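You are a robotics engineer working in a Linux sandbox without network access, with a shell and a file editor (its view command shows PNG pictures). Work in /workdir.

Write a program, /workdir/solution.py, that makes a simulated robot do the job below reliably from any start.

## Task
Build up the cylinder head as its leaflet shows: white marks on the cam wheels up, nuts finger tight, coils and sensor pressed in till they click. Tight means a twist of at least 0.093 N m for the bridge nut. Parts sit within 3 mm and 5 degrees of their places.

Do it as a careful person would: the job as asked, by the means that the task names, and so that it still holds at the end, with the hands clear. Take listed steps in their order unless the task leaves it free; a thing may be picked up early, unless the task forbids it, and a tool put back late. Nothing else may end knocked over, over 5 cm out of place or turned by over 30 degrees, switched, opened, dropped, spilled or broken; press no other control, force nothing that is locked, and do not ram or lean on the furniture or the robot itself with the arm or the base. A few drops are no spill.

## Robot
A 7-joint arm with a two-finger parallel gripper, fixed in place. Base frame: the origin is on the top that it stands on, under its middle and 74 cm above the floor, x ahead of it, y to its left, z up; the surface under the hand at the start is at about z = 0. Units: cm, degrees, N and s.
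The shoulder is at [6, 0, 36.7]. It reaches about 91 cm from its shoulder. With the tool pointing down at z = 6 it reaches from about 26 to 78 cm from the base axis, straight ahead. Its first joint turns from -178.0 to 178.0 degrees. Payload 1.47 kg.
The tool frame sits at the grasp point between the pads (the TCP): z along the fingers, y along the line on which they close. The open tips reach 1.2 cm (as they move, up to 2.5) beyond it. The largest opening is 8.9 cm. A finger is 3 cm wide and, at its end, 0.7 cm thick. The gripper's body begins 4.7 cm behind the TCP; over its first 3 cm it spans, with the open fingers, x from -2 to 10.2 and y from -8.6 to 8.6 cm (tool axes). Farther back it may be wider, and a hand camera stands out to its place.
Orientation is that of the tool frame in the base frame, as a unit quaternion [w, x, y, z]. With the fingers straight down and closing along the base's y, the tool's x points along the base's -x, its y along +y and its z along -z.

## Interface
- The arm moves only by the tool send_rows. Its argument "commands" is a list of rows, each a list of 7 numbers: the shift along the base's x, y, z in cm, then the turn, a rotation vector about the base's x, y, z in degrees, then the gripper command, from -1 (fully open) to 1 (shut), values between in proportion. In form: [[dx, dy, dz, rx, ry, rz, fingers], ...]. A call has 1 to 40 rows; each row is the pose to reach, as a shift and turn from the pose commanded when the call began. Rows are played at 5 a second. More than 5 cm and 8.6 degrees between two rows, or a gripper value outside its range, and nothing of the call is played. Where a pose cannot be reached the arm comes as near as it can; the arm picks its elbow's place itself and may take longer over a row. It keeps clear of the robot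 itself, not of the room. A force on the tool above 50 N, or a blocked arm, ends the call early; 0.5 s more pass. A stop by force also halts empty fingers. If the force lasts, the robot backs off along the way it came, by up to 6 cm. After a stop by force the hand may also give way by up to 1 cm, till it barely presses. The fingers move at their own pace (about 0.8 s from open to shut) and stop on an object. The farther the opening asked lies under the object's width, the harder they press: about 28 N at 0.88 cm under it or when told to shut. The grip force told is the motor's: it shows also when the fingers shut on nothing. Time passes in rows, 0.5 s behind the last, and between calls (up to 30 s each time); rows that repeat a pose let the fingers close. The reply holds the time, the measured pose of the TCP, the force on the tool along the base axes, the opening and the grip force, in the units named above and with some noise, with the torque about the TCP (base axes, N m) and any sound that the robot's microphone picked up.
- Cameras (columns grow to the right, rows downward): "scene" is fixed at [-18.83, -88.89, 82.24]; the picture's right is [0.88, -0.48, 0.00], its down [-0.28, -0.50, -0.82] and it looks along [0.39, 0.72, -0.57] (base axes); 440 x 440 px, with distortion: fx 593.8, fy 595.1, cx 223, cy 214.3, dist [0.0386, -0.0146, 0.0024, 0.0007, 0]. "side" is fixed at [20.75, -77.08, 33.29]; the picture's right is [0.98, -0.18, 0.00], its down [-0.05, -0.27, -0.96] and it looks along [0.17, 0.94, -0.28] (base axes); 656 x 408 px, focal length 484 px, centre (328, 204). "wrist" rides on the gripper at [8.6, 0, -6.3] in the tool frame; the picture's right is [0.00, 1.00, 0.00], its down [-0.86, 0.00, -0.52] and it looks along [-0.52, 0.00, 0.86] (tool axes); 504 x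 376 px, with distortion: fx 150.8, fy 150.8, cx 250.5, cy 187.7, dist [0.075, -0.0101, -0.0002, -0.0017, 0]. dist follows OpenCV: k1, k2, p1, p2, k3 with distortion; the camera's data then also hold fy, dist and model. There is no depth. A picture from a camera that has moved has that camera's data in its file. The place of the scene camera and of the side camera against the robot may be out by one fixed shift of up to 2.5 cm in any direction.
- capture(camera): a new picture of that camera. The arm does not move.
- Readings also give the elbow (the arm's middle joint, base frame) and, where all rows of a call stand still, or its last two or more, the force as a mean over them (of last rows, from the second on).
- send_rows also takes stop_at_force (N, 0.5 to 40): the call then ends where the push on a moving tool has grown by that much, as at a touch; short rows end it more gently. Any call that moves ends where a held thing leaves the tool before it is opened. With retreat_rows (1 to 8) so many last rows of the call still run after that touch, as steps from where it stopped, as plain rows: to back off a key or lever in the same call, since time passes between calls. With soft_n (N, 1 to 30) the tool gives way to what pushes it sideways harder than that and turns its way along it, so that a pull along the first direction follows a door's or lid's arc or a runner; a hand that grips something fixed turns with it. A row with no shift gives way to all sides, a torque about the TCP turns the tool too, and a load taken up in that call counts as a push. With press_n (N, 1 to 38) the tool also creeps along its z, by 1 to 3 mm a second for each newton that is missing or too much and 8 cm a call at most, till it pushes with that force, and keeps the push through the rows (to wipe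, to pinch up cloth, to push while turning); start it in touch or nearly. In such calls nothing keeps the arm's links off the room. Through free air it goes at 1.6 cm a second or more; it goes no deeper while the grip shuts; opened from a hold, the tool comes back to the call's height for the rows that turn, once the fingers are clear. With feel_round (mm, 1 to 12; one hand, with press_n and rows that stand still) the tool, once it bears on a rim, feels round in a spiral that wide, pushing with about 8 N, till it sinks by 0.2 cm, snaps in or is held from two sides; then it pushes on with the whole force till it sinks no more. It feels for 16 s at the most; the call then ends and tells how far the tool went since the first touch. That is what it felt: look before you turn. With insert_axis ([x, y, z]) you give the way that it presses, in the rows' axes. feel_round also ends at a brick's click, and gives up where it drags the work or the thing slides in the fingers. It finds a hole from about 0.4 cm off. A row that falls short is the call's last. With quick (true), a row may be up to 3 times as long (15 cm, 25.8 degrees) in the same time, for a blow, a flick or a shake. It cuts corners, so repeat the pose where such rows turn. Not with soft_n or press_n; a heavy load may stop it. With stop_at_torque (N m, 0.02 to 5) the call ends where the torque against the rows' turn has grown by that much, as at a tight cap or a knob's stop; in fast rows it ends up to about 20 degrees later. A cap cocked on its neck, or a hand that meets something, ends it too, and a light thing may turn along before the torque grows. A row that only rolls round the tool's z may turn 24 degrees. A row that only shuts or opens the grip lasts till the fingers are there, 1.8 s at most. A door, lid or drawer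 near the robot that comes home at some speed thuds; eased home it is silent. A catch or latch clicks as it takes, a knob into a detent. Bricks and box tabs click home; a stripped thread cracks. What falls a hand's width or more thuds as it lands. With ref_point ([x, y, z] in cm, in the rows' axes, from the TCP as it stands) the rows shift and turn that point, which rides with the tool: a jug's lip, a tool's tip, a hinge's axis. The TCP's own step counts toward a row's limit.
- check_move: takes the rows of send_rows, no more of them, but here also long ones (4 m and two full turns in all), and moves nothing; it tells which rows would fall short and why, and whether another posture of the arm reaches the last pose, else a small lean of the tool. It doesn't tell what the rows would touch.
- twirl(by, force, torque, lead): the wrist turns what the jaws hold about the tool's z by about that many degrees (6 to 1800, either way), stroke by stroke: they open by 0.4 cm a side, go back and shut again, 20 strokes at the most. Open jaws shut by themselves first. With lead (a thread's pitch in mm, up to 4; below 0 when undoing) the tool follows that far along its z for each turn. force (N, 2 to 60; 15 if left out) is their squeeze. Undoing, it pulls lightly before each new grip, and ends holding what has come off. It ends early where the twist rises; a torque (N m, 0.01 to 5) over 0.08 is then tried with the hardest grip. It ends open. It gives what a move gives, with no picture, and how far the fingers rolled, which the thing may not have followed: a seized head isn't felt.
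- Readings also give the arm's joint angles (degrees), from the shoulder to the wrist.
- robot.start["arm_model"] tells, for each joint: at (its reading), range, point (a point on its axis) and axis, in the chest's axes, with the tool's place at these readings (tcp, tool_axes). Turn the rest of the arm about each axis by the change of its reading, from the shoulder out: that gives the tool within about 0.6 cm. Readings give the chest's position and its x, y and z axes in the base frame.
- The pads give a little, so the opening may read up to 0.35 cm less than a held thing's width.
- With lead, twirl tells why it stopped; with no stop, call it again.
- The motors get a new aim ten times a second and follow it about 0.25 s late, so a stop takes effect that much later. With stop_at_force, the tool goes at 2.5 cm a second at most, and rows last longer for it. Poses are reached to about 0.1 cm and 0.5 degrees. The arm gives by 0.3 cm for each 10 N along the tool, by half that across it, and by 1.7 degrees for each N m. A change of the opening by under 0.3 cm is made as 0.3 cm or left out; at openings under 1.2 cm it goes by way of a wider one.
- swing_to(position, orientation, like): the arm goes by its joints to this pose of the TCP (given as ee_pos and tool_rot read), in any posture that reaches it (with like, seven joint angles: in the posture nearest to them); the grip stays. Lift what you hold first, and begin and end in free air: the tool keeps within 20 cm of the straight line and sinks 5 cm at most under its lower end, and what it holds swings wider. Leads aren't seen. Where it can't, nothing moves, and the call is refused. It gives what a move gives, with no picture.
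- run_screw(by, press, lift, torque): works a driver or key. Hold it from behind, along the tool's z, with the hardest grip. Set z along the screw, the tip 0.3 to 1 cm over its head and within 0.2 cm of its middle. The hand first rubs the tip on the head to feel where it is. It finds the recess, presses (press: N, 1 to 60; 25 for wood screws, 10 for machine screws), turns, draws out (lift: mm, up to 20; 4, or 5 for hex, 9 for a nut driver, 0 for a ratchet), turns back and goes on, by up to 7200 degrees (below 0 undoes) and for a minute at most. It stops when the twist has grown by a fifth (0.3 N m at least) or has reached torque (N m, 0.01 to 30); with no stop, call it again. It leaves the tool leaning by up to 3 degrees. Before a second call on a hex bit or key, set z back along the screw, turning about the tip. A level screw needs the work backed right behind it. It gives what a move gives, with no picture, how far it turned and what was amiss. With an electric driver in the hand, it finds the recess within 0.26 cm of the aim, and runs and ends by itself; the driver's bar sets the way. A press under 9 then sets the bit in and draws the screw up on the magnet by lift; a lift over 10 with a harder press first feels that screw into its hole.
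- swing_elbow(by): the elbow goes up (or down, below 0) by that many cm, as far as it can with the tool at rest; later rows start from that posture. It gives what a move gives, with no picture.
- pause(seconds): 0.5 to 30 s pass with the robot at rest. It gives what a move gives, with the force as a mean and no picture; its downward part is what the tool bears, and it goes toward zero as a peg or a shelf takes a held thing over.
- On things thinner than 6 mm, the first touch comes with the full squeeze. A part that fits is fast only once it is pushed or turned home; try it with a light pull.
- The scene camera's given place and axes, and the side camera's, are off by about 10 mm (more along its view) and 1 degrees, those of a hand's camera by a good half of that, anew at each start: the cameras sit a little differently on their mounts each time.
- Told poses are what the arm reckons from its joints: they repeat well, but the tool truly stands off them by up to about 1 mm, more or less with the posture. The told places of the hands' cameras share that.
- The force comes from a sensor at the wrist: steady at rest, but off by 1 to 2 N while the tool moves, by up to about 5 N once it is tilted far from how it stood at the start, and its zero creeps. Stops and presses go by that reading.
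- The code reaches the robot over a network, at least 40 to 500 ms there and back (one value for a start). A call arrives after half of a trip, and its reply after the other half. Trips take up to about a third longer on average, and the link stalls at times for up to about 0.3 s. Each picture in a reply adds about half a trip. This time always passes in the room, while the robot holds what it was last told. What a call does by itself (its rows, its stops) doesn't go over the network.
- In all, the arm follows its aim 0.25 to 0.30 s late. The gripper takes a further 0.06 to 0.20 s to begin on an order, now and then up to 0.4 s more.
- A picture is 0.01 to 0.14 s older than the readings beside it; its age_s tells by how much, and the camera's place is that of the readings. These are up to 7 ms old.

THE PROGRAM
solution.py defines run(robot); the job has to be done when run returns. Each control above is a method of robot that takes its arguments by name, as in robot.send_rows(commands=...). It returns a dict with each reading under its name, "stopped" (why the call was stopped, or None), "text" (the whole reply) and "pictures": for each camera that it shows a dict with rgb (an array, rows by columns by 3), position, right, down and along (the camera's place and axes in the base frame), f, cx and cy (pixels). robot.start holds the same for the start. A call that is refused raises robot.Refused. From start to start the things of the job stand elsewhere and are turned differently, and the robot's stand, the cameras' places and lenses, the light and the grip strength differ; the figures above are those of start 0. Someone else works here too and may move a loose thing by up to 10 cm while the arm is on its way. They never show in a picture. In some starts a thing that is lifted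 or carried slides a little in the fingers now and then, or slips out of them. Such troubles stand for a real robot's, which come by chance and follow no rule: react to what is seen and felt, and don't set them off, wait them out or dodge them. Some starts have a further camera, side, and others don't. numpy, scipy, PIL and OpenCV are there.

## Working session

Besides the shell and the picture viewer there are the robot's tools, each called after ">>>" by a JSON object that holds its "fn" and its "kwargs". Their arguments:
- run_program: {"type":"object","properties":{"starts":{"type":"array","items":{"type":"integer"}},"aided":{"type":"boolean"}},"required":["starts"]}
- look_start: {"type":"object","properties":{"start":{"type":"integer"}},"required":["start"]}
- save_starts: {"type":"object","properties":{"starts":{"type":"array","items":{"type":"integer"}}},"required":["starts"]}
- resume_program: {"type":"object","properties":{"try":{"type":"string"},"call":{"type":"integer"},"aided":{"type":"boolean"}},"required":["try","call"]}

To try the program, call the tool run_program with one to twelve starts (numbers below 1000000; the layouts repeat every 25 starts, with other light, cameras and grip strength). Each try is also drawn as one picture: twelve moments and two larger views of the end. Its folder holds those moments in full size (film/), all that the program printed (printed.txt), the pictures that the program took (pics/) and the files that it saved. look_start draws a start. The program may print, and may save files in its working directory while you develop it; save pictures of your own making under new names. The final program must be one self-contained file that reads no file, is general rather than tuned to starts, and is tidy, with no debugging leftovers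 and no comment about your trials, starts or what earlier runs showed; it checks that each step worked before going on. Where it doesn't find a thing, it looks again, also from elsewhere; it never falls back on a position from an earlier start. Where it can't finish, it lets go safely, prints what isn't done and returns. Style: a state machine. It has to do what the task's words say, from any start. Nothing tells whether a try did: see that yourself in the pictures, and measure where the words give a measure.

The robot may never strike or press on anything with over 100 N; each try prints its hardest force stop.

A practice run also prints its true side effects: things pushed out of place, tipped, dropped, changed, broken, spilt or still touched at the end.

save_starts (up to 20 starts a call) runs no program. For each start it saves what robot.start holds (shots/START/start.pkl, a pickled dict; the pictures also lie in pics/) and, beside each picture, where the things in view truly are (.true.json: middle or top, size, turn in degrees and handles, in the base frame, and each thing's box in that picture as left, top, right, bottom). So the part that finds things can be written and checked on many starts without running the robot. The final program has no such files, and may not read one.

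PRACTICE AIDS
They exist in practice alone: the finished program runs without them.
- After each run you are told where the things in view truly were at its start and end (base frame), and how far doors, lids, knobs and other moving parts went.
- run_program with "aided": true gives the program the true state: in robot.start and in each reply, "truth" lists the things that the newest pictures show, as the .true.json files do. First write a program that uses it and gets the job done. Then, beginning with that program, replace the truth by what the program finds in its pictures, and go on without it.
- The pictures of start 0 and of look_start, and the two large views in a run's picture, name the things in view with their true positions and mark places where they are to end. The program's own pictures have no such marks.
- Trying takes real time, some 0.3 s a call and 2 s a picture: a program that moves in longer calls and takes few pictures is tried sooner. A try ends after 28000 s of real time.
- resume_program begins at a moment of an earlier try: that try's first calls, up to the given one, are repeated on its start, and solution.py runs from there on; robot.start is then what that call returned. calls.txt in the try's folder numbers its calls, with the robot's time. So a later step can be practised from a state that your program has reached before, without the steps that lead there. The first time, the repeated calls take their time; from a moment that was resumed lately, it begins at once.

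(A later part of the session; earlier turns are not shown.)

```bash
cd /workdir; cat src/80_job.py
```

```text
# ---------------------------------------------------------------------------------------------------------
# The job
# ---------------------------------------------------------------------------------------------------------

MARK_AIM, MARK_LIMIT, WHEEL_OPENING = 1.5, 4.5, 7.1
SETBACKS_PER_SEAT = 20
MISFITS_TO_REGRIP, MISFITS_TO_DISTRUST = 3, 5  # after so many, a part is gripped anew, or its pose in the fingers is doubted
SEARCH_ROUNDS = ((18, 5), (32, 8), (200, 14))
OBLIQUE = unit(ring(1.0, 1.0, 4))


class State(Enum):
    SURVEY = auto()      # find the head and everything else, and measure the camera's mounting
    CHOOSE = auto()      # decide on the next step
    SEARCH = auto()      # look for things that are not where they were
    EXAMINE = auto()     # see which way up a part lies that was found again
    PUSH = auto()        # push a part out to where it can be gripped
    PICK = auto()        # grip a part and lift it
    CARRY = auto()       # take it over its seat or over a free spot
    SET_DOWN = auto()    # put it on the bench to grip it anew
    INSERT = auto()      # lower it into its seat
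    START_NUT = auto()   # turn a nut till its thread has taken
    TIGHTEN = auto()     # run it down and tighten it
    PRESS = auto()       # press a part home with the finger tips
    CHECK = auto()       # see that the part sits as it should
    READ_MARKS = auto()  # see that the white marks are up; work on the head can roll the camshafts
    TURN_CAM = auto()    # turn a camshaft by its wheel
    RECOVER = auto()     # get clear after a setback
    FINISH = auto()      # clear the hand and report
    DONE = auto()


@dataclass
class Quest:
    """A search for a kind of thing round a spot. It widens with each round and keeps its views.

    A part that was lost `over_seat` may have dropped into it.
    """
    kind: Kind
    spot: np.ndarray
    rounds: int = 0
    over_seat: bool = False
    views: list = field(default_factory=list)


class Job:
    def __init__(self, robot):
        self.arm, self.scene = Arm(robot), None
        self.seat = self.plan = self.way = self.grip = self.quest = self.fault = None
        self.angles = {}
        self.setbacks = self.misfits = self.presses = self.turns = 0
        self.unchecked = self.regripping = False

    def run(self, state=State.SURVEY):
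        while state is not State.DONE:
            log_state(self, state)
            try:
                state = getattr(self, state.name.lower())()
            except Setback as setback:
                print(f"{state.name.lower()}: {setback}")
                self.setbacks += 1
                state = State.RECOVER if self.setbacks <= SETBACKS_PER_SEAT else State.FINISH

    def fail(self, fault):
        self.fault = fault
        return State.FINISH

    # ----- getting about -----

    def arrive(self, lane, tool, load=NO_LOAD):
        """Swings to the top of a lane; tells whether the arm can go down it to the tool pose."""
        obstacles = self.scene.swing_obstacles(7.5 if len(load) else 11.0)
        return self.arm.swing(lane.joints, obstacles, load) and self.arm.reaches([*lane.stops[::-1], tool])

    def arrive_at_one(self, visits):
        """Swings over the first of the visits that the arm can make, and returns that one, or None."""
        return next((visit for visit in itertools.islice(visits, 4) if self.arrive(visit.lane, visit.tool)), None)

    # ----- looking round -----

    def look_from(self, stops, obstacles):
        return [self.arm.look() for joints in tour(self.arm.joints, stops) if self.arm.swing(joints, obstacles)]

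    def look_over(self, area, known, most):
        """New views of an area of the bench, chosen to add most to the known ones."""
        blockers, points = STAND + self.scene.solids(*self.scene.loose), area.spots(3.5) + 1.5 * Z
        points = points[(clearance(points[:, None], 0.0, blockers) > 0) & (length(points - SHOULDER * X) < 88)]
        azimuth, radius = product(np.arange(-135.0, 136, 15), [30.0, 42, 54, 64])
        places = apply(turn(Z, azimuth) @ shift(radius, 0, 22), 0 * X) + SHOULDER * X
        places = places[length(places[:, None, :2] - points[:, :2]).min(1, initial=np.inf) < 16]
        obstacles = self.scene.swing_obstacles(15.0)
        choices = viewpoints(places, np.arange(0, 360, 60), obstacles)
        return self.look_from(covering_postures(choices, points, blockers, known, most), obstacles)

    def look_at_head(self):
        obstacles, stops = self.scene.swing_obstacles(14.5), []
        for yaw, side, height in zip(np.arange(0.0, 360, 45), [6, 6, -6, -6] * 2, [18.5, 24] * 4):
            places = apply(shift(*self.scene.head.pose[:3, 3]) @ turn(Z, yaw), lattice([-5, -9, -1], [side, 0, -side], height))
            stops += list(viewpoints(places, [yaw], obstacles)[:1])
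        return self.look_from(stops, obstacles)

    def close_views(self, thing, focus, directions, nearest):
        """Takes, one by one, close views of a point of a thing from those of the directions that can be had."""
        arm = self.arm
        arm.set_fingers(FULL_GAP)
        for direction in directions:
            visit = self.arrive_at_one(close_viewpoints(self.scene, thing, focus, direction, nearest))
            if visit:
                arm.descend(*visit.lane.stops[-2::-1], visit.tool)
                view = arm.look()
                arm.retreat()
                yield view

    def survey(self):
        arm, unknown = self.arm, [layer(28.0)]
        arm.go(moved(arm.pose, max(35 - arm.pose[2, 3], 0) * Z))
        azimuths = np.arange(-105.0, 106, 30) + 10 * (self.setbacks % 3)
        tools = moved(turn(Z, azimuths) @ shift(43, 0, 34) @ turn(Z, -90.0 + 60 * self.setbacks) @ POINTING_DOWN, SHOULDER * X)
        joints, costs = best_postures(tools, unknown)
        views = self.look_from(sorted(joints[np.isfinite(costs)], key=lambda q: q[0] + q[2]), unknown)
        arm.camera.balance(views)
        evidence = Evidence(views, list(STAND))
        area = bench_area(evidence)
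        leaflets = find(LEAFLET, evidence, area)
        evidence.cover([solid for leaflet in leaflets for solid in leaflet.solids])
        heads = find(HEAD, evidence, area)
        if not heads or not leaflets:
            raise Setback("the head or its leaflet was not found")
        scene = self.scene = Scene(heads[0], leaflets[0], area)
        views += self.look_at_head()
        blockers = STAND + scene.leaflet.solids
        scene.head = (find(HEAD, Evidence(views, list(blockers)), Area([scene.head.middle], 12)) or heads)[0]
        share = calibrate(scene.head, views, blockers)
        log("head", share, scene.head.pose[:2, 3], heading(scene.head.pose[:3, 0]), arm.camera.correction[:3, 3], turn_between(np.eye(4), arm.camera.correction))
        if share < 0.45:
            self.scene = None
            raise Setback("the head could not be measured")
        fit_resting(scene.leaflet, views, STAND + scene.head.solids)
        scene.area = bench_area(Evidence(views, STAND + scene.solids()))
        views += self.look_over(scene.area, views, 10)
        scene.find_missing(views, scene.area)
        log_scene(self, views)
        return State.CHOOSE

    def search(self):
        scene, quest, spots = self.scene, self.quest, self.scene.area.spots(2.0)
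        radius, count = SEARCH_ROUNDS[min(quest.rounds, len(SEARCH_ROUNDS) - 1)]
        near = spots[length((spots - quest.spot)[:, :2]) < radius]
        area = Area(near, 1.0) if len(near) > 30 else scene.area
        if quest.rounds >= len(SEARCH_ROUNDS):
            self.setbacks += 4
            scene.mistaken = []
        self.arm.set_fingers(FULL_GAP)
        views = self.look_over(area, quest.views, count)
        quest.rounds, quest.views = quest.rounds + 1, quest.views[-count:] + views
        for thing in scene.gone(views):
            log("  gone", thing.kind.name, thing.middle)
            scene.lose(thing)
        scene.unsure += [thing for thing in scene.find_missing(quest.views, area, quest.kind) if thing.kind in SECTIONS]
        log_scene(self, quest.views)
        return State.CHOOSE if self.setbacks <= SETBACKS_PER_SEAT else State.FINISH

    def examine(self):
        """Looks at the part from above, and then along and across the way that it seems to lie."""
        scene, quest = self.scene, self.quest
        thing, far = scene.unsure.pop(), quest.views
        kind, solids, nearest = thing.kind, scene.solids(thing), 8.0 + thing.kind.size
        views = list(self.close_views(thing, thing.middle, [Z], nearest))
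        anchor = Area([apply(thing.pose, kind.marks[0].points[0])], 2.0)
        seen = as_it_lies((find(kind, Evidence(views + far, STAND + solids), anchor) or [thing])[0], views or far, solids)
        log("  first", angle_between(seen.pose[:3, 2], Z), seen.score, seen.middle - thing.middle)
        views += self.close_views(thing, seen.middle, OBLIQUE @ level_frame(seen)[:3, :3].T, nearest)
        views += far * (len(views) < 2)
        seen = as_it_lies(seen, views, solids)
        log_examined(self, thing, seen, views)
        scene.loose.remove(thing)
        colours = Evidence(views, STAND + solids).agreement(kind.marks, seen.pose[None])[0]
        if seen.score * colours > 0.2 and has_room(seen, STAND + solids):
            scene.loose.append(replace(seen, examined=True))
            return State.CHOOSE
        scene.mistaken.append(thing)
        scene.unsure += [thing for thing in scene.find_missing(far, Area([quest.spot], 20), kind) if thing.kind in SECTIONS]
        if not scene.unsure:
            quest.views, quest.rounds = [], 0
        raise Setback(f"no {kind.name} is where one seemed to be")

    def look_for(self, thing, reason):
        """Has a loose thing looked for anew."""
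        self.scene.lose(thing)
        self.quest = Quest(thing.kind, thing.middle)
        raise Setback(f"the {thing.kind.name} {reason}")

    def confirm(self, thing, views):
        """Measures a part that is about to be touched. A small one has to match well, or it may have been upset."""
        solids = STAND + self.scene.solids(thing)
        log_before = thing.middle
        edges = fit_resting(thing, views, solids, settled=True) or 0.0
        colours = Evidence(views, solids).agreement(thing.kind.marks, thing.pose[None])[0]
        log("  confirm", edges, colours, thing.middle, thing.middle - log_before, log_truth(self, thing))
        if edges < 0.22 or not thing.examined and (colours < 0.4 or edges < (0.5 if thing.kind in (TAPPET, NUT) else 0.3)):
            self.look_for(thing, "is not where it was")

    def locate_head(self, views):
        """The head's pose as the views show it round the seat, or as it was if they do not tell."""
        scene, head = self.scene, self.scene.assembly()
        held = placed(self.seat.kind.solids, views[-1].tool @ inverse(self.grip.tool)) if self.grip else []
        blockers = STAND + scene.solids(scene.head, *scene.fitted.values()) + held
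        edges = fit_edges(head, views, [0.25, 0.25, 0.2, 0, 0, 0.3], shift(*(head.pose @ self.seat.pose)[:3, 3]), blockers)
        log("  head", edges, (head.pose @ self.seat.pose - scene.head.pose @ self.seat.pose)[:3, 3], log_truth(self, scene.head))
        return head.pose if (edges or 0.0) > 0.3 else scene.head.pose

    # ----- deciding -----

    def choose(self):
        scene, quest = self.scene, self.quest
        self.seat = next((seat for seat in SEATS if seat not in scene.fitted), None)
        if self.seat is None:
            return State.FINISH
        if scene.unsure:
            return State.EXAMINE
        if quest and (not quest.rounds or scene.missing(quest.kind) and quest.rounds < len(SEARCH_ROUNDS)):
            return State.SEARCH
        if quest and quest.over_seat and scene.missing(quest.kind):
            self.quest = None
            self.count_as_fitted()
            return State.CHECK
        if not scene.parts(self.seat.kind):
            if not quest or quest.kind is not self.seat.kind:
                self.quest = Quest(self.seat.kind, scene.head.middle, len(SEARCH_ROUNDS) - 1)
            return State.SEARCH
        clearing = self.seat.kind is INLET_CAM and self.setbacks < SETBACKS_PER_SEAT / 2 and clearing_step(scene)
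        self.quest, self.plan = None, clearing or plan_for(scene, self.seat, self.regripping)
        if self.plan is None:
            self.setbacks += 4
            self.look_for(scene.parts(self.seat.kind)[0], "cannot be taken to its seat")
        log_plan(self)
        return State.PICK if isinstance(self.plan, Transfer) else State.PUSH

    # ----- taking parts -----

    def approach(self, thing, lane, tool):
        """Goes down the lane to just short of a part, and returns the tool pose that suits where it is seen to be."""
        held_as, views = inverse(thing.pose) @ tool, [self.arm.look()]
        self.confirm(thing, views)
        for other in self.scene.gone(views) if not self.setbacks else ():
            if length(other.middle - thing.middle) < 16 + other.kind.size:
                self.quest = Quest(other.kind, other.middle)
                raise Setback(f"the {other.kind.name} seems to have been moved")
        tool, planned = thing.pose @ held_as, tool
        if length(tool[:3, 3] - planned[:3, 3]) > 1.0 or length(turn_between(tool, planned)) > 10:
            raise Setback(f"the {thing.kind.name} lies differently")
        self.arm.descend(*lane.stops[-2::-1], moved(tool, 3.0 * unit(lane.stops[0][:3, 3] - planned[:3, 3])))
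        views.append(self.arm.look())
        self.confirm(thing, views)
        return thing.pose @ held_as

    def push(self):
        arm, push, visit = self.arm, self.plan, self.plan.visit
        self.scene.pushes.append(push)
        arm.set_fingers(0.0)
        if not self.arrive(visit.lane, visit.tool):
            raise Setback(f"the {push.thing.kind.name} is out of reach")
        tool = self.approach(push.thing, visit.lane, visit.tool)
        arm.trail.append(arm.pose)
        if not arm.feel(tool, force=4, step=0.25):
            arm.trail.append(tool)
            if not push.by_top:
                arm.feel(moved(tool, push.stroke), force=9, step=0.25)
            elif arm.feel(moved(tool, -0.9 * Z), force=3, step=0.1):
                arm.trail.append(moved(tool, push.stroke * [1, 1, 0]))
                arm.stand(4, press_n=4, insert_axis=[0, 0, -1])
                arm.line(moved(arm.pose, push.stroke * [1, 1, 0]), step=0.3, press_n=4, insert_axis=[0, 0, -1])
        log("  pushed", arm.pose[:3, 3] - tool[:3, 3], arm.force, arm.stopped)
        self.look_for(push.thing, "was pushed out, to be gripped")

    def pick(self):
        arm, plan, thing = self.arm, self.plan, self.plan.thing
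        while True:
            way = plan.start.way(plan.grip)
            if way is None:
                plan.grip.cost += 1.0
                raise Setback(f"the {thing.kind.name} is out of reach")
            arm.set_fingers(way.opening)
< truncated lines 286-301 >
            self.look_for(thing, "was not gripped as planned")
        self.scene.loose.remove(thing)
        view, held = arm.look(), Thing(thing.kind, thing.pose @ inverse(plan.start.pose) @ way.part)
        self.grip = replace(plan.grip, tool=inverse(pose_as_gripped(held, view, STAND + self.scene.solids())) @ view.tool)
        log_hand(self, view, "ref")
        self.misfits, arm.clicked, carried_by = 0, False, arm.pose[:3, 3] - way.tool[:3, 3]
        arm.trail = [moved(stop, carried_by * [1, 1, 0]) for stop in way.loaded.stops[::-1]]
        arm.retreat()
        return State.CARRY

    def holds(self):
        return self.arm.gap > 0.7

    def look_at_grip(self):
        """Brings the held part's pose in the fingers up to date, and returns the view that shows it."""
        view, kind = self.arm.look(), self.plan.thing.kind
        if not self.holds():
            raise Setback(f"the {kind.name} slipped out")
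        log_hand(self, view, "now")
        held = seen_in_fingers(Thing(kind, view.tool @ inverse(self.grip.tool)), view)
        self.grip = replace(self.grip, tool=inverse(held.pose) @ view.tool)
        if abs(self.arm.gap - self.grip.width) > 0.8 or held.score < 0.2:
            self.misfits = max(self.misfits, MISFITS_TO_DISTRUST)
        return view

    def has_slid(self):
        """Whether the held part sits too differently from what was planned."""
        error = inverse(self.plan.grip.tool) @ self.grip.tool
        return length(error[:3, 3]) > 0.45 or length(turn_between(np.eye(4), error)) > 5

    def carry(self):
        arm, plan, thing = self.arm, self.plan, self.plan.thing
        self.look_at_grip()
        if self.has_slid():
            plan.grip = replace(self.grip, fits=can_fit(thing.kind, self.grip.tool))
        for _ in range(6):
            if not plan.end.way(plan.grip) or not plan.stage and (not plan.grip.fits or self.misfits >= MISFITS_TO_REGRIP):
                thing.pose = arm.pose @ inverse(self.grip.tool)
                detour = staged_transfer(self.scene, thing, None, [plan.grip], None)
                if detour is None:
                    break
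                plan.end, plan.stage = detour.end, detour.stage
            self.way = plan.end.way(plan.grip)
            if self.arrive(self.way.loaded, self.way.tool, load_of(thing.kind, self.grip)):
                return State.SET_DOWN if plan.stage else State.INSERT
            plan.end.reject(plan.grip)
        raise Setback(f"no place was found for the {thing.kind.name}")

    # ----- putting parts down and in -----

    def let_go(self):
        """Opens the fingers, and keeps the empty hand's lane as the way back."""
        arm, self.grip = self.arm, None
        off = (arm.pose[:3, 3] - self.way.tool[:3, 3]) * [1, 1, 0]
        arm.trail = [moved(stop, off) for stop in self.way.empty.stops[::-1]]
        arm.set_fingers(self.way.opening)

    def count_as_fitted(self):
        self.scene.fitted[self.seat] = Thing(self.seat.kind, self.scene.head.pose @ self.seat.pose)
        self.unchecked, self.presses, self.turns = True, 0, 0

    def leave_in_seat(self):
        self.count_as_fitted()
        self.let_go()
        self.arm.retreat()

    def lower_by_feel(self, *stops):
        """Lowers the hand through the stops and on down, till it or what it holds touches."""
        self.arm.trail.append(self.arm.pose)
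        self.arm.feel(*stops, moved(stops[-1], -stops[-1][2, 3] * Z), force=3, step=0.15)

    def lower_to_stage(self):
        arm, way, stage = self.arm, self.way, self.plan.stage
        arm.descend(*[moved(stop, 1.0 * Z) for stop in way.loaded.stops[-2::-1]])
        self.look_at_grip()
        goal = way.part @ self.grip.tool
        goal = moved(goal, max((0.1 if stage.height else -0.3) - hand_room(goal, way.opening, [BENCH]), 0) * Z)
        arm.align(moved(goal, 1.2 * Z))
        if arm.feel(moved(goal, (0.0 if stage.height else -0.6) * Z), force=3, step=0.12) and arm.pose[2, 3] > goal[2, 3] + 0.9:
            raise Setback("the spot for setting the part down is taken")
        log("  down", arm.pose[:3, 3] - goal[:3, 3], arm.stopped)

    def set_down(self):
        arm, way, stage, kind = self.arm, self.way, self.plan.stage, self.plan.thing.kind
        thing, distrusted = Thing(kind, moved(way.part, -stage.height * Z), stage.rest), self.misfits >= MISFITS_TO_DISTRUST
        try:
            if distrusted:
                self.lower_by_feel(*way.loaded.stops[::-1])
            else:
                self.lower_to_stage()
        except Setback:
            self.scene.lost.append(thing)
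            self.plan.end.ways[self.plan.grip], self.misfits = None, self.misfits + 2
            raise
        self.scene.loose.append(thing)
        if distrusted or stage is not stages_of(kind)[0]:
            self.scene.lose(thing)
            self.quest = Quest(kind, thing.middle)
        self.setbacks, self.regripping = self.setbacks + 1, True
        self.let_go()
        arm.retreat()
        return State.CHOOSE

    def insert(self):
        arm, way, seat = self.arm, self.way, self.seat
        views = [self.look_at_grip()]
        if not self.has_slid():
            arm.descend(*way.loaded.stops[-2::-1])
            views.append(self.look_at_grip())
        self.misfits += 1
        if self.has_slid() or self.misfits > MISFITS_TO_DISTRUST:
            raise Setback(f"the {seat.kind.name} slid in the fingers")
        goal = self.locate_head(views) @ inverse(self.scene.head.pose) @ way.part @ self.grip.tool
        arm.align(moved(goal, (seat.entry - seat.release + 0.5) * Z))

        idle, (force, step) = arm.force[2], (4, 0.07) if seat.kind is NUT else (9, 0.1)

        def height():
            return arm.pose[2, 3] - goal[2, 3]

        def lower():
            depth = height() + (0.0 if seat.kind is TAPPET else 0.6)
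            return arm.feel(moved(arm.pose, -depth * Z), force=force, step=step) or arm.force[2] > idle + 2.5

        touched = lower()
        log("  lowered", touched, height(), arm.force, arm.gap)
        if height() > 0.4 and self.holds() and seat.kind is not NUT:
            arm.stand(6, press_n=5, insert_axis=[0, 0, -1], feel_round=5)
            log("  felt round", height(), arm.pose[:2, 3] - goal[:2, 3], arm.force, arm.stopped)
            touched = height() < 0.4 or lower()
            log("  lowered", touched, height(), arm.force, arm.gap)
        arm.trail.append(moved(arm.pose, 2.0 * Z))
        if height() > 0.45 or not self.holds() or not touched and seat.kind is not TAPPET:
            raise Setback(f"the {seat.kind.name} did not go in")
        if seat.kind is NUT:
            return State.START_NUT
        self.leave_in_seat()
        return State.PRESS if seat.clicks and not arm.clicked else State.CHECK

    def nut_axis(self):
        return apply(self.arm.pose @ inverse(self.grip.tool), 0 * X)

    def start_nut(self):
        """Turns the nut back a little and then on, under a light push, till a light pull no longer lifts it."""
        arm, touching = self.arm, self.arm.pose
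        low, high = turning_room(touching, arm.joints, self.nut_axis(), NUT_OPENING, self.scene.obstacles())
        for offset in np.r_[[0 * X], ring(0.2, 0, 4)]:
            start = moved(touching, offset)
            if offset.any():
                arm.align(moved(start, 0.5 * Z))
                arm.feel(moved(start, -0.5 * Z), force=3, step=0.12)
            for angle in (max(min(-25, high - 60), low), 60.0):
                arm.sweep(circled(arm.pose, self.nut_axis(), np.linspace(0, angle, 9)), press_n=3, insert_axis=[0, 0, -1])
            arm.go(moved(arm.pose, 0.1 * Z))
            log_before = arm.pose[2, 3]
            taken = arm.feel(moved(arm.pose, 0.5 * Z), force=3, step=0.08)
            log("  thread", taken, log_before - touching[2, 3], arm.pose[2, 3] - touching[2, 3], arm.force, arm.gap)
            if not self.holds():
                break
            if taken:
                arm.go(moved(arm.pose, -0.1 * Z))
                return State.TIGHTEN
        raise Setback("the nut's thread did not take")

    def tighten(self):
        strokes, self.fault = Strokes(self.arm, self.nut_axis(), self.scene.obstacles()), "a nut is not tight"
        log("  room", strokes.low, strokes.high, self.arm.joints)
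        try:
            if strokes.tighten():
                self.fault = None
            self.arm.set_fingers(NUT_OPENING)
            strokes.go(0.0)
        finally:
            self.leave_in_seat()
        return State.CHECK

    def press(self):
        arm, seat, thing = self.arm, self.seat, self.scene.fitted[self.seat]
        self.presses += 1
        top = thing.middle + (thing.kind.middle[2] + seat.release + 0.4) * Z
        arm.set_fingers(0.0)
        touch = self.arrive_at_one(touches(self.scene, thing, top[None], -0.6 * Z, tool_turns()))
        if not touch:
            raise Setback(f"the {thing.kind.name} is out of reach")
        arm.descend(*touch.lane.stops[-2::-1], moved(touch.tool, 1.5 * Z))
        if arm.feel(moved(touch.tool, -1.5 * Z), force=3, step=0.1):
            log("  top", arm.pose[2, 3] - touch.tool[2, 3], arm.force)
            arm.press(47 if seat.clicks else 10)
        arm.retreat()
        return State.CHECK

    # ----- checking -----

    def seen_in_seat(self, views):
        """The newly fitted part as the views show it, scored by its edges, and how far it stands above its seat."""
        thing, frame = self.scene.fitted[self.seat], self.locate_head(views) @ self.seat.pose
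        seen, roll = Thing(thing.kind, frame, Rest(frame, (0.2, 1, 1), STUDS[0, 2])), 10 * (thing.kind in CAMS)
        seen.score = fit_edges(seen, views, [0.08 + roll / 50, 0.08, 0.7, roll, 0, 0], frame, STAND + self.scene.solids(thing)) or 0.0
        log("  check", len(views), seen.score, (inverse(frame) @ seen.pose)[:3, 3], turn_between(np.eye(4), inverse(frame) @ seen.pose)[0], log_truth(self, thing))
        return seen, seen.pose[2, 3] - frame[2, 3]

    def check(self):
        scene, seat, thing = self.scene, self.seat, self.scene.fitted[self.seat]
        seen, height = self.seen_in_seat([self.arm.look()])
        if seen.score < 0.6 or abs(height) > 0.3 or self.fault:
            top = thing.middle + 0.8 * thing.kind.middle[2] * Z
            views = self.close_views(thing, top, OBLIQUE @ scene.head.pose[:3, :3].T, 8.0 + min(thing.kind.size, 6))
            views = list(itertools.islice(views, 2))
            seen, height = self.seen_in_seat(views) if views else (seen, height)
            log_views(self, "check", views)
        if seen.score < 0.3:
            del scene.fitted[seat]
            self.unchecked, self.fault, self.quest = False, None, Quest(thing.kind, thing.middle)
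            raise Setback(f"the {thing.kind.name} is not in its seat")
        if self.fault:
            return State.FINISH
        home = self.arm.clicked and height < 0.9 if seat.clicks else height < 0.3
        if not home and self.presses < 2 and thing.kind not in (NUT, *CAMS):
            return State.PRESS
        if not home and (seat.clicks or height > 0.55):
            return self.fail(f"a {thing.kind.name} is not home")
        return State.READ_MARKS

    def read_marks(self):
        scene, self.angles = self.scene, {}
        cams = [thing for thing in scene.fitted.values() if thing.kind in CAMS]
        if cams:
            focus = np.mean([apply(cam.pose, [-12.2, 0, 1.0]) for cam in cams], 0)
            directions = unit(lattice([-1, -0.5], [0, -0.5, 0.5], 1.2)) @ scene.head.pose[:3, :3].T
            for view in self.close_views(cams[0], focus, directions, 13.0):
                angles = {cam: mark_angle(cam, view, STAND + scene.solids(cam)) for cam in cams}
                self.angles = {cam: angle for cam, angle in angles.items() if angle is not None} | self.angles
                if len(self.angles) == len(cams):
                    break
        worst = max(map(abs, self.angles.values()), default=0.0)
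        if worst > MARK_AIM and self.turns < (20 if worst > MARK_LIMIT else 4):
            return State.TURN_CAM
        if worst > MARK_LIMIT:
            return self.fail("a white mark is not up")
        self.setbacks, self.regripping, self.unchecked = 0, False, False
        return State.CHOOSE

    def turn_cam(self):
        arm, cam = self.arm, max(self.angles, key=lambda cam: abs(self.angles[cam]))
        self.turns += 1
        arm.set_fingers(WHEEL_OPENING)
        visit = self.arrive_at_one(wheel_visits(self.scene, cam, WHEEL_OPENING))
        if not visit:
            raise Setback(f"the wheel of the {cam.kind.name} is out of reach")
        arm.descend(*visit.lane.stops[-2::-1], visit.tool)
        arm.align(visit.tool)
        try:
            arm.set_fingers(0.0)
            angle = mark_angle(cam, arm.look(), STAND + self.scene.solids(cam))
            log("  wheel", arm.gap, arm.force, angle_between(visit.tool[:3, 2], -Z))
            angle = np.clip(self.angles[cam] if angle is None else angle, -12, 12)
            arm.go(cam.pose @ turn(X, -angle) @ inverse(cam.pose) @ arm.pose)
            arm.rest()
        finally:
            arm.set_fingers(WHEEL_OPENING)
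        arm.retreat()
        return State.READ_MARKS

    # ----- getting clear -----

    def recover(self):
        arm, scene = self.arm, self.scene
        if self.grip:
            arm.rest(1.0)
            if not self.holds():
                kind, spot = self.plan.thing.kind, arm.pose[:3, 3]
                near = length(spot[:2] - (scene.head.pose @ self.seat.pose)[:2, 3]) < 3 + kind.size
                self.grip, self.quest = None, Quest(kind, spot, over_seat=near and kind is self.seat.kind and kind is not NUT)
        arm.retreat()
        if scene is None:
            return State.SURVEY
        if self.grip:
            return State.CARRY
        higher = moved(arm.pose, max(HOVER_HEIGHT + 3 - arm.pose[2, 3], 0) * Z)
        if hand_room(along([arm.pose, higher], 1.2), arm.gap, scene.obstacles()).min() > 0 and arm.reaches([higher]):
            arm.go(higher)
        return State.CHECK if self.unchecked else State.CHOOSE

    def finish(self):
        arm = self.arm
        with suppress(Setback):
            arm.retreat()
            if self.grip:
                self.misfits = np.inf
                self.carry()
                self.set_down()
        with suppress(Setback):
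            if self.grip:
                self.lower_by_feel(arm.pose)
                arm.set_fingers(self.grip.width + WIDE)
            arm.retreat()
            arm.go(moved(arm.pose, max(30 - arm.pose[2, 3], 0) * Z))
        left = [seat.kind.name for seat in SEATS if not self.scene or seat not in self.scene.fitted]
        undone = [self.fault] * bool(self.fault) + ["not fitted: " + ", ".join(left)] * bool(left)
        print("Not done: " + "; ".join(undone) if undone else "The cylinder head is built up.")
        return State.DONE


def run(robot):
    Job(robot).run()
```

```bash
cd /workdir; sed -n 284,304p src/80_job.py; cat src/70_arm.py src/75_nut.py
```

```text
                raise Setback(f"the {thing.kind.name} is out of reach")
            arm.set_fingers(way.opening)
            if self.arrive(way.empty, way.tool):
                break
            plan.start.reject(plan.grip)
        tool = self.approach(thing, way.empty, way.tool)
        tool = moved(tool, max(0.1 - hand_room(tool, way.opening, [BENCH]), 0) * Z)
        arm.align(moved(tool, 2.0 * unit(way.empty.stops[0][:3, 3] - way.tool[:3, 3])))
        if arm.feel(tool, force=4, step=0.25):
            if length(arm.pose[:3, 3] - tool[:3, 3]) > 0.35:
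                plan.grip.cost += 0.5
                self.look_for(thing, "has something in the fingers' way")
            arm.go(moved(arm.pose, 0.12 * Z))
        arm.set_fingers(0.0)
        log("  shut", arm.gap, plan.grip.width, arm.pose[:3, 3] - tool[:3, 3], arm.force)
        if abs(arm.gap + 0.05 - plan.grip.width) > 0.4:
            arm.set_fingers(way.opening)
            plan.grip.cost += 0.5
            self.look_for(thing, "was not gripped as planned")
        self.scene.loose.remove(thing)
        view, held = arm.look(), Thing(thing.kind, thing.pose @ inverse(plan.start.pose) @ way.part)


# ---------------------------------------------------------------------------------------------------------
# Driving the arm
# ---------------------------------------------------------------------------------------------------------

class Setback(Exception):
    """A step did not work out; the job goes on from what is seen and felt then."""


class Refusal(Setback):
    """The robot would not make a move."""


class Arm:
    """Moves the tool to poses in the base frame and keeps the newest readings."""

    def __init__(self, robot):
        self.robot, self.trail, self.clicked = robot, [], False
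        self.read(robot.start)
        self.opening = FULL_GAP if self.gap > FULL_GAP - 0.3 else self.gap
        self.camera = Camera(inverse(self.pose) @ camera_pose(robot.start["pictures"]["wrist"]))

    def read(self, reply):
        w, x, y, z = reply["tool_rot"]
        self.pose = shift(*reply["ee_pos"])
        self.pose[:3, :3] = Rotation.from_quat([x, y, z, w]).as_matrix()
        self.joints, self.force = np.array(reply["joint angles"], float), np.array(reply["ft_force"], float)
        self.torque, self.gap, self.stopped = np.array(reply["torque"], float), reply["finger_gap"], reply.get("stopped")
        self.clicked |= bool(re.search(r"heard.*(snap|click)", reply.get("text", "")))

    def call(self, control, **arguments):
        """Runs one of the robot's controls; tells whether it ran to its end."""
        try:
            self.read(getattr(self.robot, control)(**arguments))
        except self.robot.Refused as refusal:
            raise Refusal(f"{control} was refused: {refusal}") from None
        return not self.stopped

    def rows(self, stops, step):
        """Rows that lead from the first of the stops through the others."""
        poses, first = [], stops[0]
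        for start, end in zip(stops, stops[1:]):
            count = max(length(end[:3, 3] - start[:3, 3]) / step, length(turn_between(start, end)) / 8.2, 1)
            poses += list(blend(start, end, spread(0, 1, 1 / count)[1:]))
        fingers = float(np.clip(1 - self.opening / 4.46, -1, 1))
        return [[*map(float, pose[:3, 3] - first[:3, 3]), *map(float, turn_between(first, pose)), fingers] for pose in poses]

    def line(self, *stops, step=2.5, **options):
        """Goes straight from stop to stop, by `step` a row; tells whether nothing stopped it."""
        for stop in stops:
            while len(rows := self.rows([self.pose, stop], step)) > 40:
                if not self.call("send_rows", commands=rows[:36], **options):
                    return False
            if not self.call("send_rows", commands=rows, **options):
                return False
        return True

    def sweep(self, poses, **options):
        """Goes from the first of the poses through the others in one move; tells whether nothing stopped it."""
        return self.call("send_rows", commands=self.rows(poses, 2.5), **options)

    def go(self, *stops, step=2.5):
        if not self.line(*stops, step=step):
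            raise Setback(f"the arm was stopped: {self.stopped}")

    def feel(self, *stops, force=5.0, step=0.2):
        """Goes slowly through the stops till it touches something; tells whether it did."""
        return not self.line(*stops, step=step, stop_at_force=force)

    def press(self, force):
        """Pushes down harder and harder on what the tool touches, till that clicks home or the force is reached.

        The arm yields sideways under the load, which would cock the part, so the tool is steered back each time.
        """
        start = self.pose
        for _ in range(22):
            off = (self.pose - start)[:3, 3]
            if self.clicked or self.force[2] > force or off[2] < -2.0:
                break
            if not self.sweep(moved(self.pose, np.outer(np.linspace(0, 1, 8), -off * [1, 1, 0] - 0.16 * Z))):
                break
            log_last = off, self.force
        log("  push", (self.pose - start)[:3, 3], self.force, self.clicked, locals().get("log_last"))

    def descend(self, *stops):
        """Goes through the stops with care, and keeps the way back."""
        for stop in stops:
            self.trail.append(self.pose)
            if self.feel(stop, force=8, step=0.5):
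                raise Setback(f"the hand was stopped on its way down: {self.stopped}")

    def retreat(self):
        """Goes back up the way that was kept."""
        while self.trail:
            stop = self.trail.pop()
            self.go(stop, step=0.8 if length(stop[:3, 3] - self.pose[:3, 3]) < 5 else 2.0)

    def reaches(self, stops):
        rows = self.rows([self.pose, *stops], 4.5)
        return not self.robot.check_move(commands=rows[::-1][::len(rows) // 40 + 1][::-1]).get("would fall short")

    def stand(self, rows=1, **options):
        return self.sweep([self.pose] * (rows + 1), **options)

    def set_fingers(self, opening):
        if opening != self.opening:
            self.opening = opening
            self.stand(2)

    def rest(self, seconds=0.5):
        self.call("pause", seconds=seconds)

    def align(self, target, tolerance=0.03):
        """Goes with care to a pose in free air and takes out what the arm is off by."""
        for _ in range(3):
            if self.feel(target, force=8, step=0.3):
                raise Setback(f"the hand was stopped on its way: {self.stopped}")
            self.rest()
            if length(self.pose[:3, 3] - target[:3, 3]) < tolerance and length(turn_between(self.pose, target)) < 0.2:
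                break

    def look(self):
        self.rest()
        return View(self.robot.capture(camera="wrist")["pictures"]["wrist"], self.camera, self.gap)

    def hop(self, joints):
        tool = tool_pose(joints)
        x, y, z, w = map(float, Rotation.from_matrix(tool[:3, :3]).as_quat())
        if not self.call("swing_to", position=tool[:3, 3].tolist(), orientation=[w, x, y, z], like=joints.tolist()):
            raise Setback(f"the arm was stopped: {self.stopped}")

    def swing(self, goal, obstacles, load=NO_LOAD):
        """Goes to a posture by hops short enough that the robot keeps to the planned path; tells whether it found one."""
        barred = []
        for longest in (65, 45, 30, 30):
            path = swing_path(self.joints, goal, self.gap, load, obstacles, barred)
            if path is None:
                break
            try:
                for end in path:
                    start = self.joints
                    for share in spread(0, 1, longest / max(joint_distance(start, end), longest))[1:]:
                        self.hop(start + share * (end - start))
                return True
            except Refusal:
                barred += [np.array([self.joints, end])] * (longest < 65)
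        return False


# ---------------------------------------------------------------------------------------------------------
# Screwing a nut on
# ---------------------------------------------------------------------------------------------------------

NUT_TWIST, NUT_PITCH, NUT_TRAVEL = 0.135, 0.125, 0.72
GIVE = 0.015  # how far the arm yields, in cm for each N


class Strokes:
    """Turns a held nut round its stud, stroke by stroke.

    Angles count clockwise from the tool's first pose. `turned` is how far the nut has come along with the fingers.
    """

    def __init__(self, arm, axis, obstacles):
        self.arm, self.axis, self.held_as = arm, axis, moved(arm.pose, -axis)
        self.low, self.high = turning_room(arm.pose, arm.joints, axis, NUT_OPENING, obstacles)
        self.aim, self.turned, self.idle_twist = arm.pose, 0.0, None

    @property
    def angle(self):
        return -turn_between(self.held_as, self.aim)[2]

    def twist(self):
        """The torque with which the nut resists, in N m, as read at rest."""
        self.arm.rest()
        return self.arm.torque[2] + np.cross(self.arm.pose[:3, 3] - self.axis, self.arm.force)[2] / 100 - (self.idle_twist or 0.0)

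    def go(self, angle, **options):
        """Turns the tool, following the thread down if it grips; tells whether nothing stopped it."""
        start, gripping = self.angle, not self.arm.opening
        angles = np.linspace(start, angle, int(abs(angle - start) / 8) + 2)[1:]
        sunk = np.clip((self.turned + gripping * (angles - start)) * NUT_PITCH / 360, 0, NUT_TRAVEL)
        poses = moved(turn(-Z, angles) @ self.held_as, self.axis - np.outer(sunk, Z))
        arrived = self.arm.sweep([self.aim, *poses], **options)
        self.aim = poses[-1] if arrived else self.arm.pose
        self.turned += gripping * (self.angle - start)
        return arrived

    def regrip(self):
        """Takes the nut anew, as many flats back as there is room for."""
        self.arm.set_fingers(NUT_OPENING)
        self.go(max(self.angle - 60 * max((self.angle - self.low + 3) // 60, 1), self.low))
        self.idle_twist = self.twist() if self.idle_twist is None else self.idle_twist
        self.arm.set_fingers(0.0)

    def tighten(self):
        """Runs the nut down and, where it resists, goes on little by little; tells whether it has taken the full twist."""
        arm, short_turns = self.arm, 0
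        self.regrip()
        for _ in range(150):
            if self.angle > self.high - 2:
                self.regrip()
            if arm.gap < 1.0 or self.turned > 1.5 * 360 * NUT_TRAVEL / NUT_PITCH:
                break
            if short_turns:
                self.go(self.angle + 2.5)
                short_turns -= 1
            elif not self.go(self.high, stop_at_torque=0.1):
                short_turns = 16
            twist = self.twist()
            log("  stroke", self.turned, self.angle, twist, arm.force, arm.gap, short_turns, arm.pose[2, 3], arm.joints[[4, 6]])
            if twist > NUT_TWIST and self.turned > 0.5 * 360 * NUT_TRAVEL / NUT_PITCH:
                return True
            short_turns = max(short_turns, 4 * (twist > 0.05))
            self.axis = self.axis + 0.5 * GIVE * arm.force * [1, 1, 0]
        return False
```

```bash
cd /workdir; cat src/55_search.py src/57_examine.py src/63_scene.py
```

```text
# ---------------------------------------------------------------------------------------------------------
# Finding things by their colours
# ---------------------------------------------------------------------------------------------------------

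class Evidence:
    """What several views together show at points in space, leaving out what known solids hide."""

    def __init__(self, views, solids):
        self.views, self.solids = views, []
        self.depths = [view.depths([solid.grown(0.25) for solid in view.hand]) for view in views]
        self.cover(solids)

    def cover(self, solids):
        self.solids += solids
        grown = [solid.grown(0.25) for solid in solids]
        self.depths = [np.minimum(depths, view.depths(grown)) for view, depths in zip(self.views, self.depths)]

    def shows(self, colour, points, unseen=0.5):
        """How surely the points show the colour, from 0 to 1."""
        weights = np.full(points.shape[:-1], 6e-5)
        total = unseen * weights
        for view, depths in zip(self.views, self.depths):
            local = view.local(points).astype(np.float32)
            pixels, distance = view.pixels(local), np.sqrt(np.einsum("...i,...i", local, local))
            inside = view.inside(pixels)
            column, row = np.moveaxis((pixels * inside[..., None] + 0.5).astype(np.int32), -1, 0)
            weight = (inside & (distance < depths[row // 2, column // 2])) / distance ** 2
            total, weights = total + weight * view.colours[colour][row, column] / 255, weights + weight
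        return total / weights

    def agreement(self, marks, poses):
        """How well the views bear out the marks at each pose, from 0 to 1."""
        scores = np.ones(len(poses))
        for mark in marks:
            shown = self.shows(mark.colour, apply(poses, mark.points), 0.25 * mark.share).mean(-1)
            scores *= np.minimum(shown / mark.share, 1) if mark.present else 1 - shown
        return scores ** (1 / len(marks))


def apart(points, scores, distance, count):
    """Indices of the best points, no two of them nearer than the distance."""
    left, chosen = np.argsort(-scores), []
    while len(left) and len(chosen) < count:
        chosen.append(left[0])
        left = left[length(points[left] - points[left[0]]) > distance]
    return np.array(chosen, int)


def rough_poses(kind, rest, evidence, area, count):
    """The poses, in one way of resting, that agree best with the views on a coarse grid over the area."""
    anchor = apply(rest.pose, kind.marks[0].points[0])
    spots = area.spots(kind.grain) + anchor[2] * Z
    shown = evidence.shows(kind.marks[0].colour, spots, 0.0)
    spots = spots[np.argsort(-shown)[:min(np.sum(shown > 0.35), 1500)]]
    radius = max(length(apply(rest.pose, mark.points)[:, :2] - anchor[:2]).max() for mark in kind.marks)
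    yaws = spread(0, 360, np.degrees(1.6 * kind.grain / radius))[:-1] if radius > 3 else [0.0]
    poses = moved(turn(Z, yaws) @ moved(rest.pose, -anchor), spots[:, None]).reshape(-1, 4, 4)
    scores = np.ones(len(poses))
    for mark in kind.marks:
        thinned = Mark(mark.colour, mark.points[::len(poses) * len(mark.points) // 200000 + 1], mark.present, mark.share)
        scores *= evidence.agreement([thinned], poses) + 0.02
        kept = np.argsort(-scores)[:max(len(poses) // 4, 3000)]
        poses, scores = poses[kept], scores[kept]
    ends = apply(poses, np.array([mark.points[-1] for mark in kind.marks])).reshape(len(poses), 3 * len(kind.marks))
    return poses[apart(ends, scores, 4 * kind.grain, count)], radius


def lying_axis(thing):
    return thing.pose[:3, 2] if thing.kind.is_round and abs(thing.pose[2, 2]) < 0.9 else thing.pose[:3, 0]


def level_frame(thing):
    """A frame at the thing's middle: z up, x along the way that the thing lies."""
    return shift(*thing.middle) @ turn(Z, heading(lying_axis(thing)))


def settle(thing, solids):
    """Lays a thing that leans on nothing just as it has to rest on the bench, since pictures tell its height less well."""
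    kind, frame = thing.kind, level_frame(thing)
    resting = min((Thing(kind, rest.pose) for rest in (*kind.rests, *kind.upsets)),
                  key=lambda other: abs(other.middle[2] - thing.middle[2]) + 4 * abs(other.pose[2, 2] - thing.pose[2, 2]))
    rise, pitch = resting.middle[2] - thing.middle[2], angle_between(lying_axis(resting), Z) - angle_between(lying_axis(thing), Z)
    if rise > -0.5 and abs(pitch) < 6 and ball_room(thing.pose, kind.balls, solids) > 0.5:
        thing.pose = frame @ shift(z=rise) @ turn(Y, pitch) @ inverse(frame) @ thing.pose


def polish(thing, evidence, radius):
    """Moves the thing to where its marks agree best with the views, and tells how well they do."""
    kind, random, frame = thing.kind, np.random.default_rng(0), level_frame(thing)
    reach = np.r_[2 * kind.grain, 2 * kind.grain, thing.rest.slack, np.degrees(3 * kind.grain / radius)]
    best = np.zeros((1, 6))
    for width in (0.45, 0.25, 0.12):
        tries = np.r_[best, np.clip(best[random.integers(len(best), size=120)] + width * random.normal(size=(120, 6)), -1, 1)]
        poses = frame @ nudge(tries * reach) @ inverse(frame) @ thing.pose
        scores = evidence.agreement(kind.marks, poses) - 0.02 * np.mean(tries[:, 2:5] ** 2, 1)
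        best = tries[np.argsort(-scores)[:10]]
    thing.pose = frame @ nudge(best.mean(0) * reach) @ inverse(frame) @ thing.pose
    return scores.max()


def candidates(kind, evidence, area, count):
    """Things of the kind that the views suggest in the area, with their scores, the likeliest first."""
    found = []
    for rest in kind.rests:
        poses, radius = rough_poses(kind, rest, evidence, area, count)
        for thing in [Thing(kind, pose, rest) for pose in poses[evidence.agreement(kind.marks, poses) > 0.35]]:
            found.append((polish(thing, evidence, radius), thing))
    return sorted(found, key=lambda pair: -pair[0])


class Area:
    """A convex part of the bench, given by points that it holds."""

    def __init__(self, points, margin=0.0):
        around = (np.asarray(points)[:, None, :2] + ring(max(margin, 0.01), 0, 16)[:, :2]).reshape(-1, 2)
        self.hull, self.inset = ConvexHull(around), max(-margin, 0.0)

    def depth(self, points):
        """How far inside its border the points lie."""
        return -(points[..., :2] @ self.hull.equations[:, :2].T + self.hull.equations[:, 2]).max(-1) - self.inset

    def spots(self, step):
        low, high = self.hull.min_bound, self.hull.max_bound
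        spots = lattice(spread(low[0], high[0], step), spread(low[1], high[1], step))
        return spots[self.depth(spots) > 0]


def bench_area(evidence):
    """The part of the bench that the views show within the arm's reach."""
    axis = spread(-100, 100, 1.5)
    spots = lattice(axis + SHOULDER[0], axis)
    wooden = (evidence.shows(Colour.BENCH, spots, 0.0) > 0.6) & (length(spots - SHOULDER * X) < 100)
    wooden = cv2.morphologyEx(wooden.reshape(len(axis), -1).astype(np.uint8), cv2.MORPH_OPEN, np.ones((3, 3), np.uint8))
    return Area(spots[wooden.ravel() > 0], -1.0)


def fit_resting(thing, views, blockers, settled=False):
    """Fits the edges of a thing that rests on the bench; see fit_edges. Once it is `settled`, its height and pitch stay."""
    grain, slack = thing.kind.grain * (1.2 if settled else 1.0), np.multiply(thing.rest.slack, Y if settled else 1)
    yaw = 0.0 if thing.kind.is_round and abs(thing.pose[2, 2]) > 0.9 else np.degrees(2 * grain / thing.kind.size)
    return fit_edges(thing, views, np.r_[grain, grain, slack, yaw], level_frame(thing), blockers)


def overlap(thing, solids):
    """How deep the thing reaches into the solids, apart from the end of it that stands in a holder."""
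    centres, radii = apply(thing.pose, thing.kind.balls[:, :3]), thing.kind.balls[:, 3]
    free = centres[:, 2] > thing.rest.enclosed
    return -clearance(centres[free], radii[free], solids, 0.0)


def has_room(thing, solids):
    return bool(overlap(thing, solids) < 0.9)


def find(kind, evidence, area, count=1):
    """Up to `count` things of the kind that both colours and edges bear out; each gets its `score`."""
    likely, found = [], []
    for colours, thing in candidates(kind, evidence, area, count + 3):
        if colours > 0.5 and len(likely) < 2 * count + 4 and has_room(thing, evidence.solids):
            edges = fit_resting(thing, evidence.views, evidence.solids) or 0.0
            thing.score = evidence.agreement(kind.marks, thing.pose[None])[0] * (0.5 + 0.5 * edges)
            likely += [thing] * has_room(thing, evidence.solids)
    for thing in sorted(likely, key=lambda thing: -thing.score):
        if len(found) < count and all(overlap(thing, other.solids) < 0.4 for other in found):
            found.append(thing)
    return found


def share_showing(colour, points, views, blockers, farthest):
    """The share of the points in sight that show the colour, or None if too few of them are in sight."""
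    total, count = 0.0, 0
    for view in views:
        near = points[length(points - view.eye) < farthest]
        seen = near[view.sees(near, [solid.grown(0.4) for solid in blockers])]
        total += np.sum(sample(view.colours[colour], view.pixels(view.local(seen)))) / 255 if len(seen) else 0
        count += len(seen)
    return total / count if count >= len(points) else None


def is_gone(thing, views, blockers):
    """Whether the views show the bare bench where it is thought to be."""
    bare = False
    for mark in [mark for mark in thing.kind.marks if mark.present]:
        own, bench = (share_showing(colour, apply(thing.pose, mark.points), views, blockers, 60 * thing.kind.grain)
                      for colour in (mark.colour, Colour.BENCH))
        if own is not None and own > 0.4 * mark.share:
            return False
        bare |= own is not None and own < 0.25 * mark.share and bench > 0.6
    return bare


def calibrate(head, views, blockers):
    """Fits the head and the camera's correction together, and tells what share of the head's edges is found."""
    camera, rough, results = views[0].camera, head.pose, []
    for depth in (0.0, -1.4, 1.4):
        head.pose, camera.correction = rough, shift(z=depth)
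        for scale in (1.0, 0.5):
            edges = fit_edges(head, views, scale * np.array([1.2, 1.2, 0, 0, 0, 3]), None, blockers,
                              scale * np.array([0.8, 0.8, 0.9, 1.4, 1.4, 1.4]))
        results.append((edges or 0.0, head.pose, camera.correction))
    _, head.pose, camera.correction = max(results, key=lambda result: result[0])
    boss = replace(HEAD, outlines=HEAD.outlines[-2:])
    head.pose = max((head.pose, head.pose @ turn(Z, 180.0)),
                    key=lambda pose: fit_edges(Thing(boss, pose), views, np.zeros(6), None, blockers) or 0.0)
    return fit_edges(head, views, [0.3, 0.3, 0, 0, 0, 0.6], None, blockers, [0.2, 0.2, 0.2, 0.4, 0.4, 0.4]) or 0.0


# ---------------------------------------------------------------------------------------------------------
# Close looks: which way up a part lies, and how a fitted one sits
# ---------------------------------------------------------------------------------------------------------

SHIM_UNEVENNESS = 0.06


def ways_to_lie(thing, solids):
    """Guesses at how a part lies where it was seen: each way up, turned each way, on the bench or on what is there."""
    kind, bearing = thing.kind, heading(level_frame(thing)[:3, 0])
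    ground = 20 - min(solid.entry(thing.middle * [1, 1, 0] + 20 * Z, -Z[None])[0] for solid in solids + [BENCH])
    leaning = ball_room(thing.pose, kind.balls, solids) < 0.5
    for height, rest in itertools.product(np.unique([0.0, round(ground, 1)]), [*kind.rests, *kind.upsets]):
        standing = kind.is_round and abs(rest.pose[2, 2]) > 0.9
        slack = np.add(rest.slack, np.array([0.5, 12 * (standing or not kind.is_round), 12]) * (leaning or height > 0))
        for yaw in np.arange(0.0, 360, 360 if standing else 30 if kind.size < 3.5 else 180):
            pose = turn(Z, bearing + yaw) @ moved(rest.pose, height * Z)
            yield Thing(kind, moved(pose, (thing.middle - apply(pose, kind.middle)) * [1, 1, 0]), replace(rest, slack=slack))


def in_each_view(thing, views, blockers):
    """For each view that shows the thing: the view, the pose that suits it alone best, and the share of edges found."""
    for view in views:
        seen = Thing(thing.kind, thing.pose)
        edges = fit_edges(seen, [view], [0.08, 0.08, 0.08, 0, 0, 0], None, blockers)
        if edges is not None:
            yield view, seen.pose, edges


def likeness(thing, views, blockers):
    """How well the views bear out the details of a thing at its pose, from 0 to 1."""
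    detail = Thing(thing.kind.detail or thing.kind, thing.pose)
    edges = np.mean([edges for _, _, edges in in_each_view(detail, views, blockers)] or [0.0])
    for mark in detail.kind.marks if thing.kind.detail else ():
        shown = share_showing(mark.colour, apply(thing.pose, mark.points), views, blockers, 60) or 0.0
        edges = (edges + min(shown / mark.share, 1)) / 2
    return edges


def unevenness(tappet, face, views, blockers):
    """How unevenly one of a tappet's ends is shaded: its flat shim hardly, its hollow much."""
    disc, found = np.r_[ring(0.9, 0, 16), ring(0.6, 0, 10), ring(0.3, 0, 5)], []
    for view, pose, _ in in_each_view(tappet, views, blockers):
        end = pose @ face
        shown = disc[view.sees(apply(end, disc), blockers)]
        if angle_between(view.eye - end[:3, 3], end[:3, 2]) < 68 and len(shown) > 0.7 * len(disc):
            shades = sample(cv2.blur(view.rgb, (3, 3)), view.pixels(view.local(apply(end, shown)))).mean(-1)
            slope = shown + Z
            found.append(np.std(shades - slope @ np.linalg.lstsq(slope, shades, rcond=None)[0]) / (shades.mean() + 10))
    return np.median(found) if found else SHIM_UNEVENNESS


def as_it_lies(thing, views, solids):
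    """The way of lying that the views bear out best, as a thing whose score is its likeness."""
    blockers, tried = STAND + solids, []
    for guess in ways_to_lie(thing, solids):
        tried.append((fit_resting(guess, views, blockers) or 0.0, guess))
    tried = sorted(tried, key=lambda pair: -pair[0])[:12]
    for _, guess in tried:
        guess.score = likeness(guess, views, blockers)
    best = max(tried, key=lambda pair: pair[0] + 2 * pair[1].score)[1]
    if best.kind is TAPPET:
        top, foot = (unevenness(best, face, views, blockers) for face in (shift(z=2.6), flipped(0.0)))
        log("  ends", top, foot)
        best.pose = best.pose @ flipped(2.6) if top > foot else best.pose
    best.rest = replace(best.rest, slack=np.minimum(best.rest.slack, 0 if best.kind.is_round else 5))
    settle(best, blockers)
    return best


def mark_angle(cam, view, blockers):
    """The angle about a fitted camshaft's axis by which its white mark is off the top; None if the view does not tell."""
    frame, rolls, best, angle = cam.pose @ shift(-11.55), np.arange(-180.0, 180.0, 3.0), 0.45, None
    face = apply(cam.pose @ turn(X, rolls), lattice(-12.15, [-0.3, 0, 0.3], [2.45, 2.6, 2.75])).reshape(-1, 3)
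    whiteness = sample(view.rgb, view.pixels(view.local(face))).min(-1) * view.sees(face, blockers)
    whitest = rolls[np.argmax(whiteness.reshape(len(rolls), -1).mean(1) * (1 - np.abs(rolls) / 600))]
    for guess in whitest + np.array([0.0, -9.0, 9.0]):
        wheel = Thing(cam.kind.detail, cam.pose @ turn(X, guess))
        edges = fit_edges(wheel, [view], [0.25, 0.12, 0.08, 8, 0, 0], frame, blockers) or 0.0
        if edges > best:
            best, angle = edges + 0.03, float(turn_between(frame, wheel.pose) @ frame[:3, 0])
    log("  mark", cam.kind.name[:2], angle, best, log_tilt(cam))
    return angle


# ---------------------------------------------------------------------------------------------------------
# What is known of the bench
# ---------------------------------------------------------------------------------------------------------

class Scene:
    """The head, the leaflet, the loose things and the parts that are fitted.

    Things that are `lost` are kept clear of till they turn up again. `unsure` are finds that still need a close
    look, and `mistaken` those that it has not borne out. `pushes` are those made so far.
    """

    def __init__(self, head, leaflet, area):
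        self.head, self.leaflet, self.area = head, leaflet, area
        self.loose, self.fitted, self.lost, self.unsure, self.mistaken, self.pushes = [], {}, [], [], [], []

    def solids(self, *without):
        things = [self.head, self.leaflet, *self.loose, *self.fitted.values()]
        return [solid for thing in things if thing not in without for solid in thing.solids]

    def obstacles(self, *without):
        """The things' solids, those of lost things, and the wall behind the leaflet."""
        wall = box((-40, -18.5), (-150, 150), (0, 150)).at(self.leaflet.pose)
        return self.solids(*without) + [solid for thing in self.lost for solid in thing.solids] + [wall]

    def swing_obstacles(self, height):
        """For swings, the space over the bench counts as taken up to a height."""
        return self.obstacles() + [layer(height)]

    def assembly(self):
        """The head and its fitted parts as one thing. The bridges sit exactly enough to aim by."""
        solids = [solid for seat in self.fitted for solid in placed(seat.kind.solids, seat.pose)]
        outlines = [solid for seat in self.fitted if seat.kind is BRIDGE for solid in placed(BRIDGE.outlines, seat.pose)]
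        return Thing(replace(HEAD, solids=HEAD.solids + solids, outlines=HEAD.outlines + outlines), self.head.pose, self.head.rest)

    def parts(self, kind):
        return [thing for thing in self.loose if thing.kind is kind]

    def missing(self, kind):
        return STOCK[kind][0] - len(self.parts(kind)) - sum(seat.kind is kind for seat in self.fitted)

    def gone(self, views):
        """The loose things that the views show to be no longer there."""
        return [thing for thing in self.loose if is_gone(thing, views, STAND + self.solids(thing))]

    def lose(self, thing):
        self.loose.remove(thing)
        self.lost.append(thing)

    def find_missing(self, views, area, sought=None):
        """Adds the missing things that the views show, and returns them. For the `sought` kind a faint likeness will do."""
        evidence, added = Evidence(views, STAND + self.solids()), []
        for kind, (_, least) in STOCK.items():
            wrong = [thing.middle for thing in self.mistaken if thing.kind is kind]
            found = find(kind, evidence, area, self.missing(kind) + len(wrong)) if self.missing(kind) else []
            found = [thing for thing in found if thing.score > (0.33 if kind is sought else least)
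                     and all(length(thing.middle - spot) > 1.5 for spot in wrong)]
            for thing in found[:self.missing(kind)]:
                self.loose.append(thing)
                added.append(thing)
                evidence.cover(thing.solids)
                alike = sorted((lost for lost in self.lost if lost.kind is kind), key=lambda lost: length(lost.middle - thing.middle))
                self.lost = [lost for lost in self.lost if lost not in alike[:1]]
        for thing in added:
            settle(thing, STAND + self.solids(thing))
        return added
```

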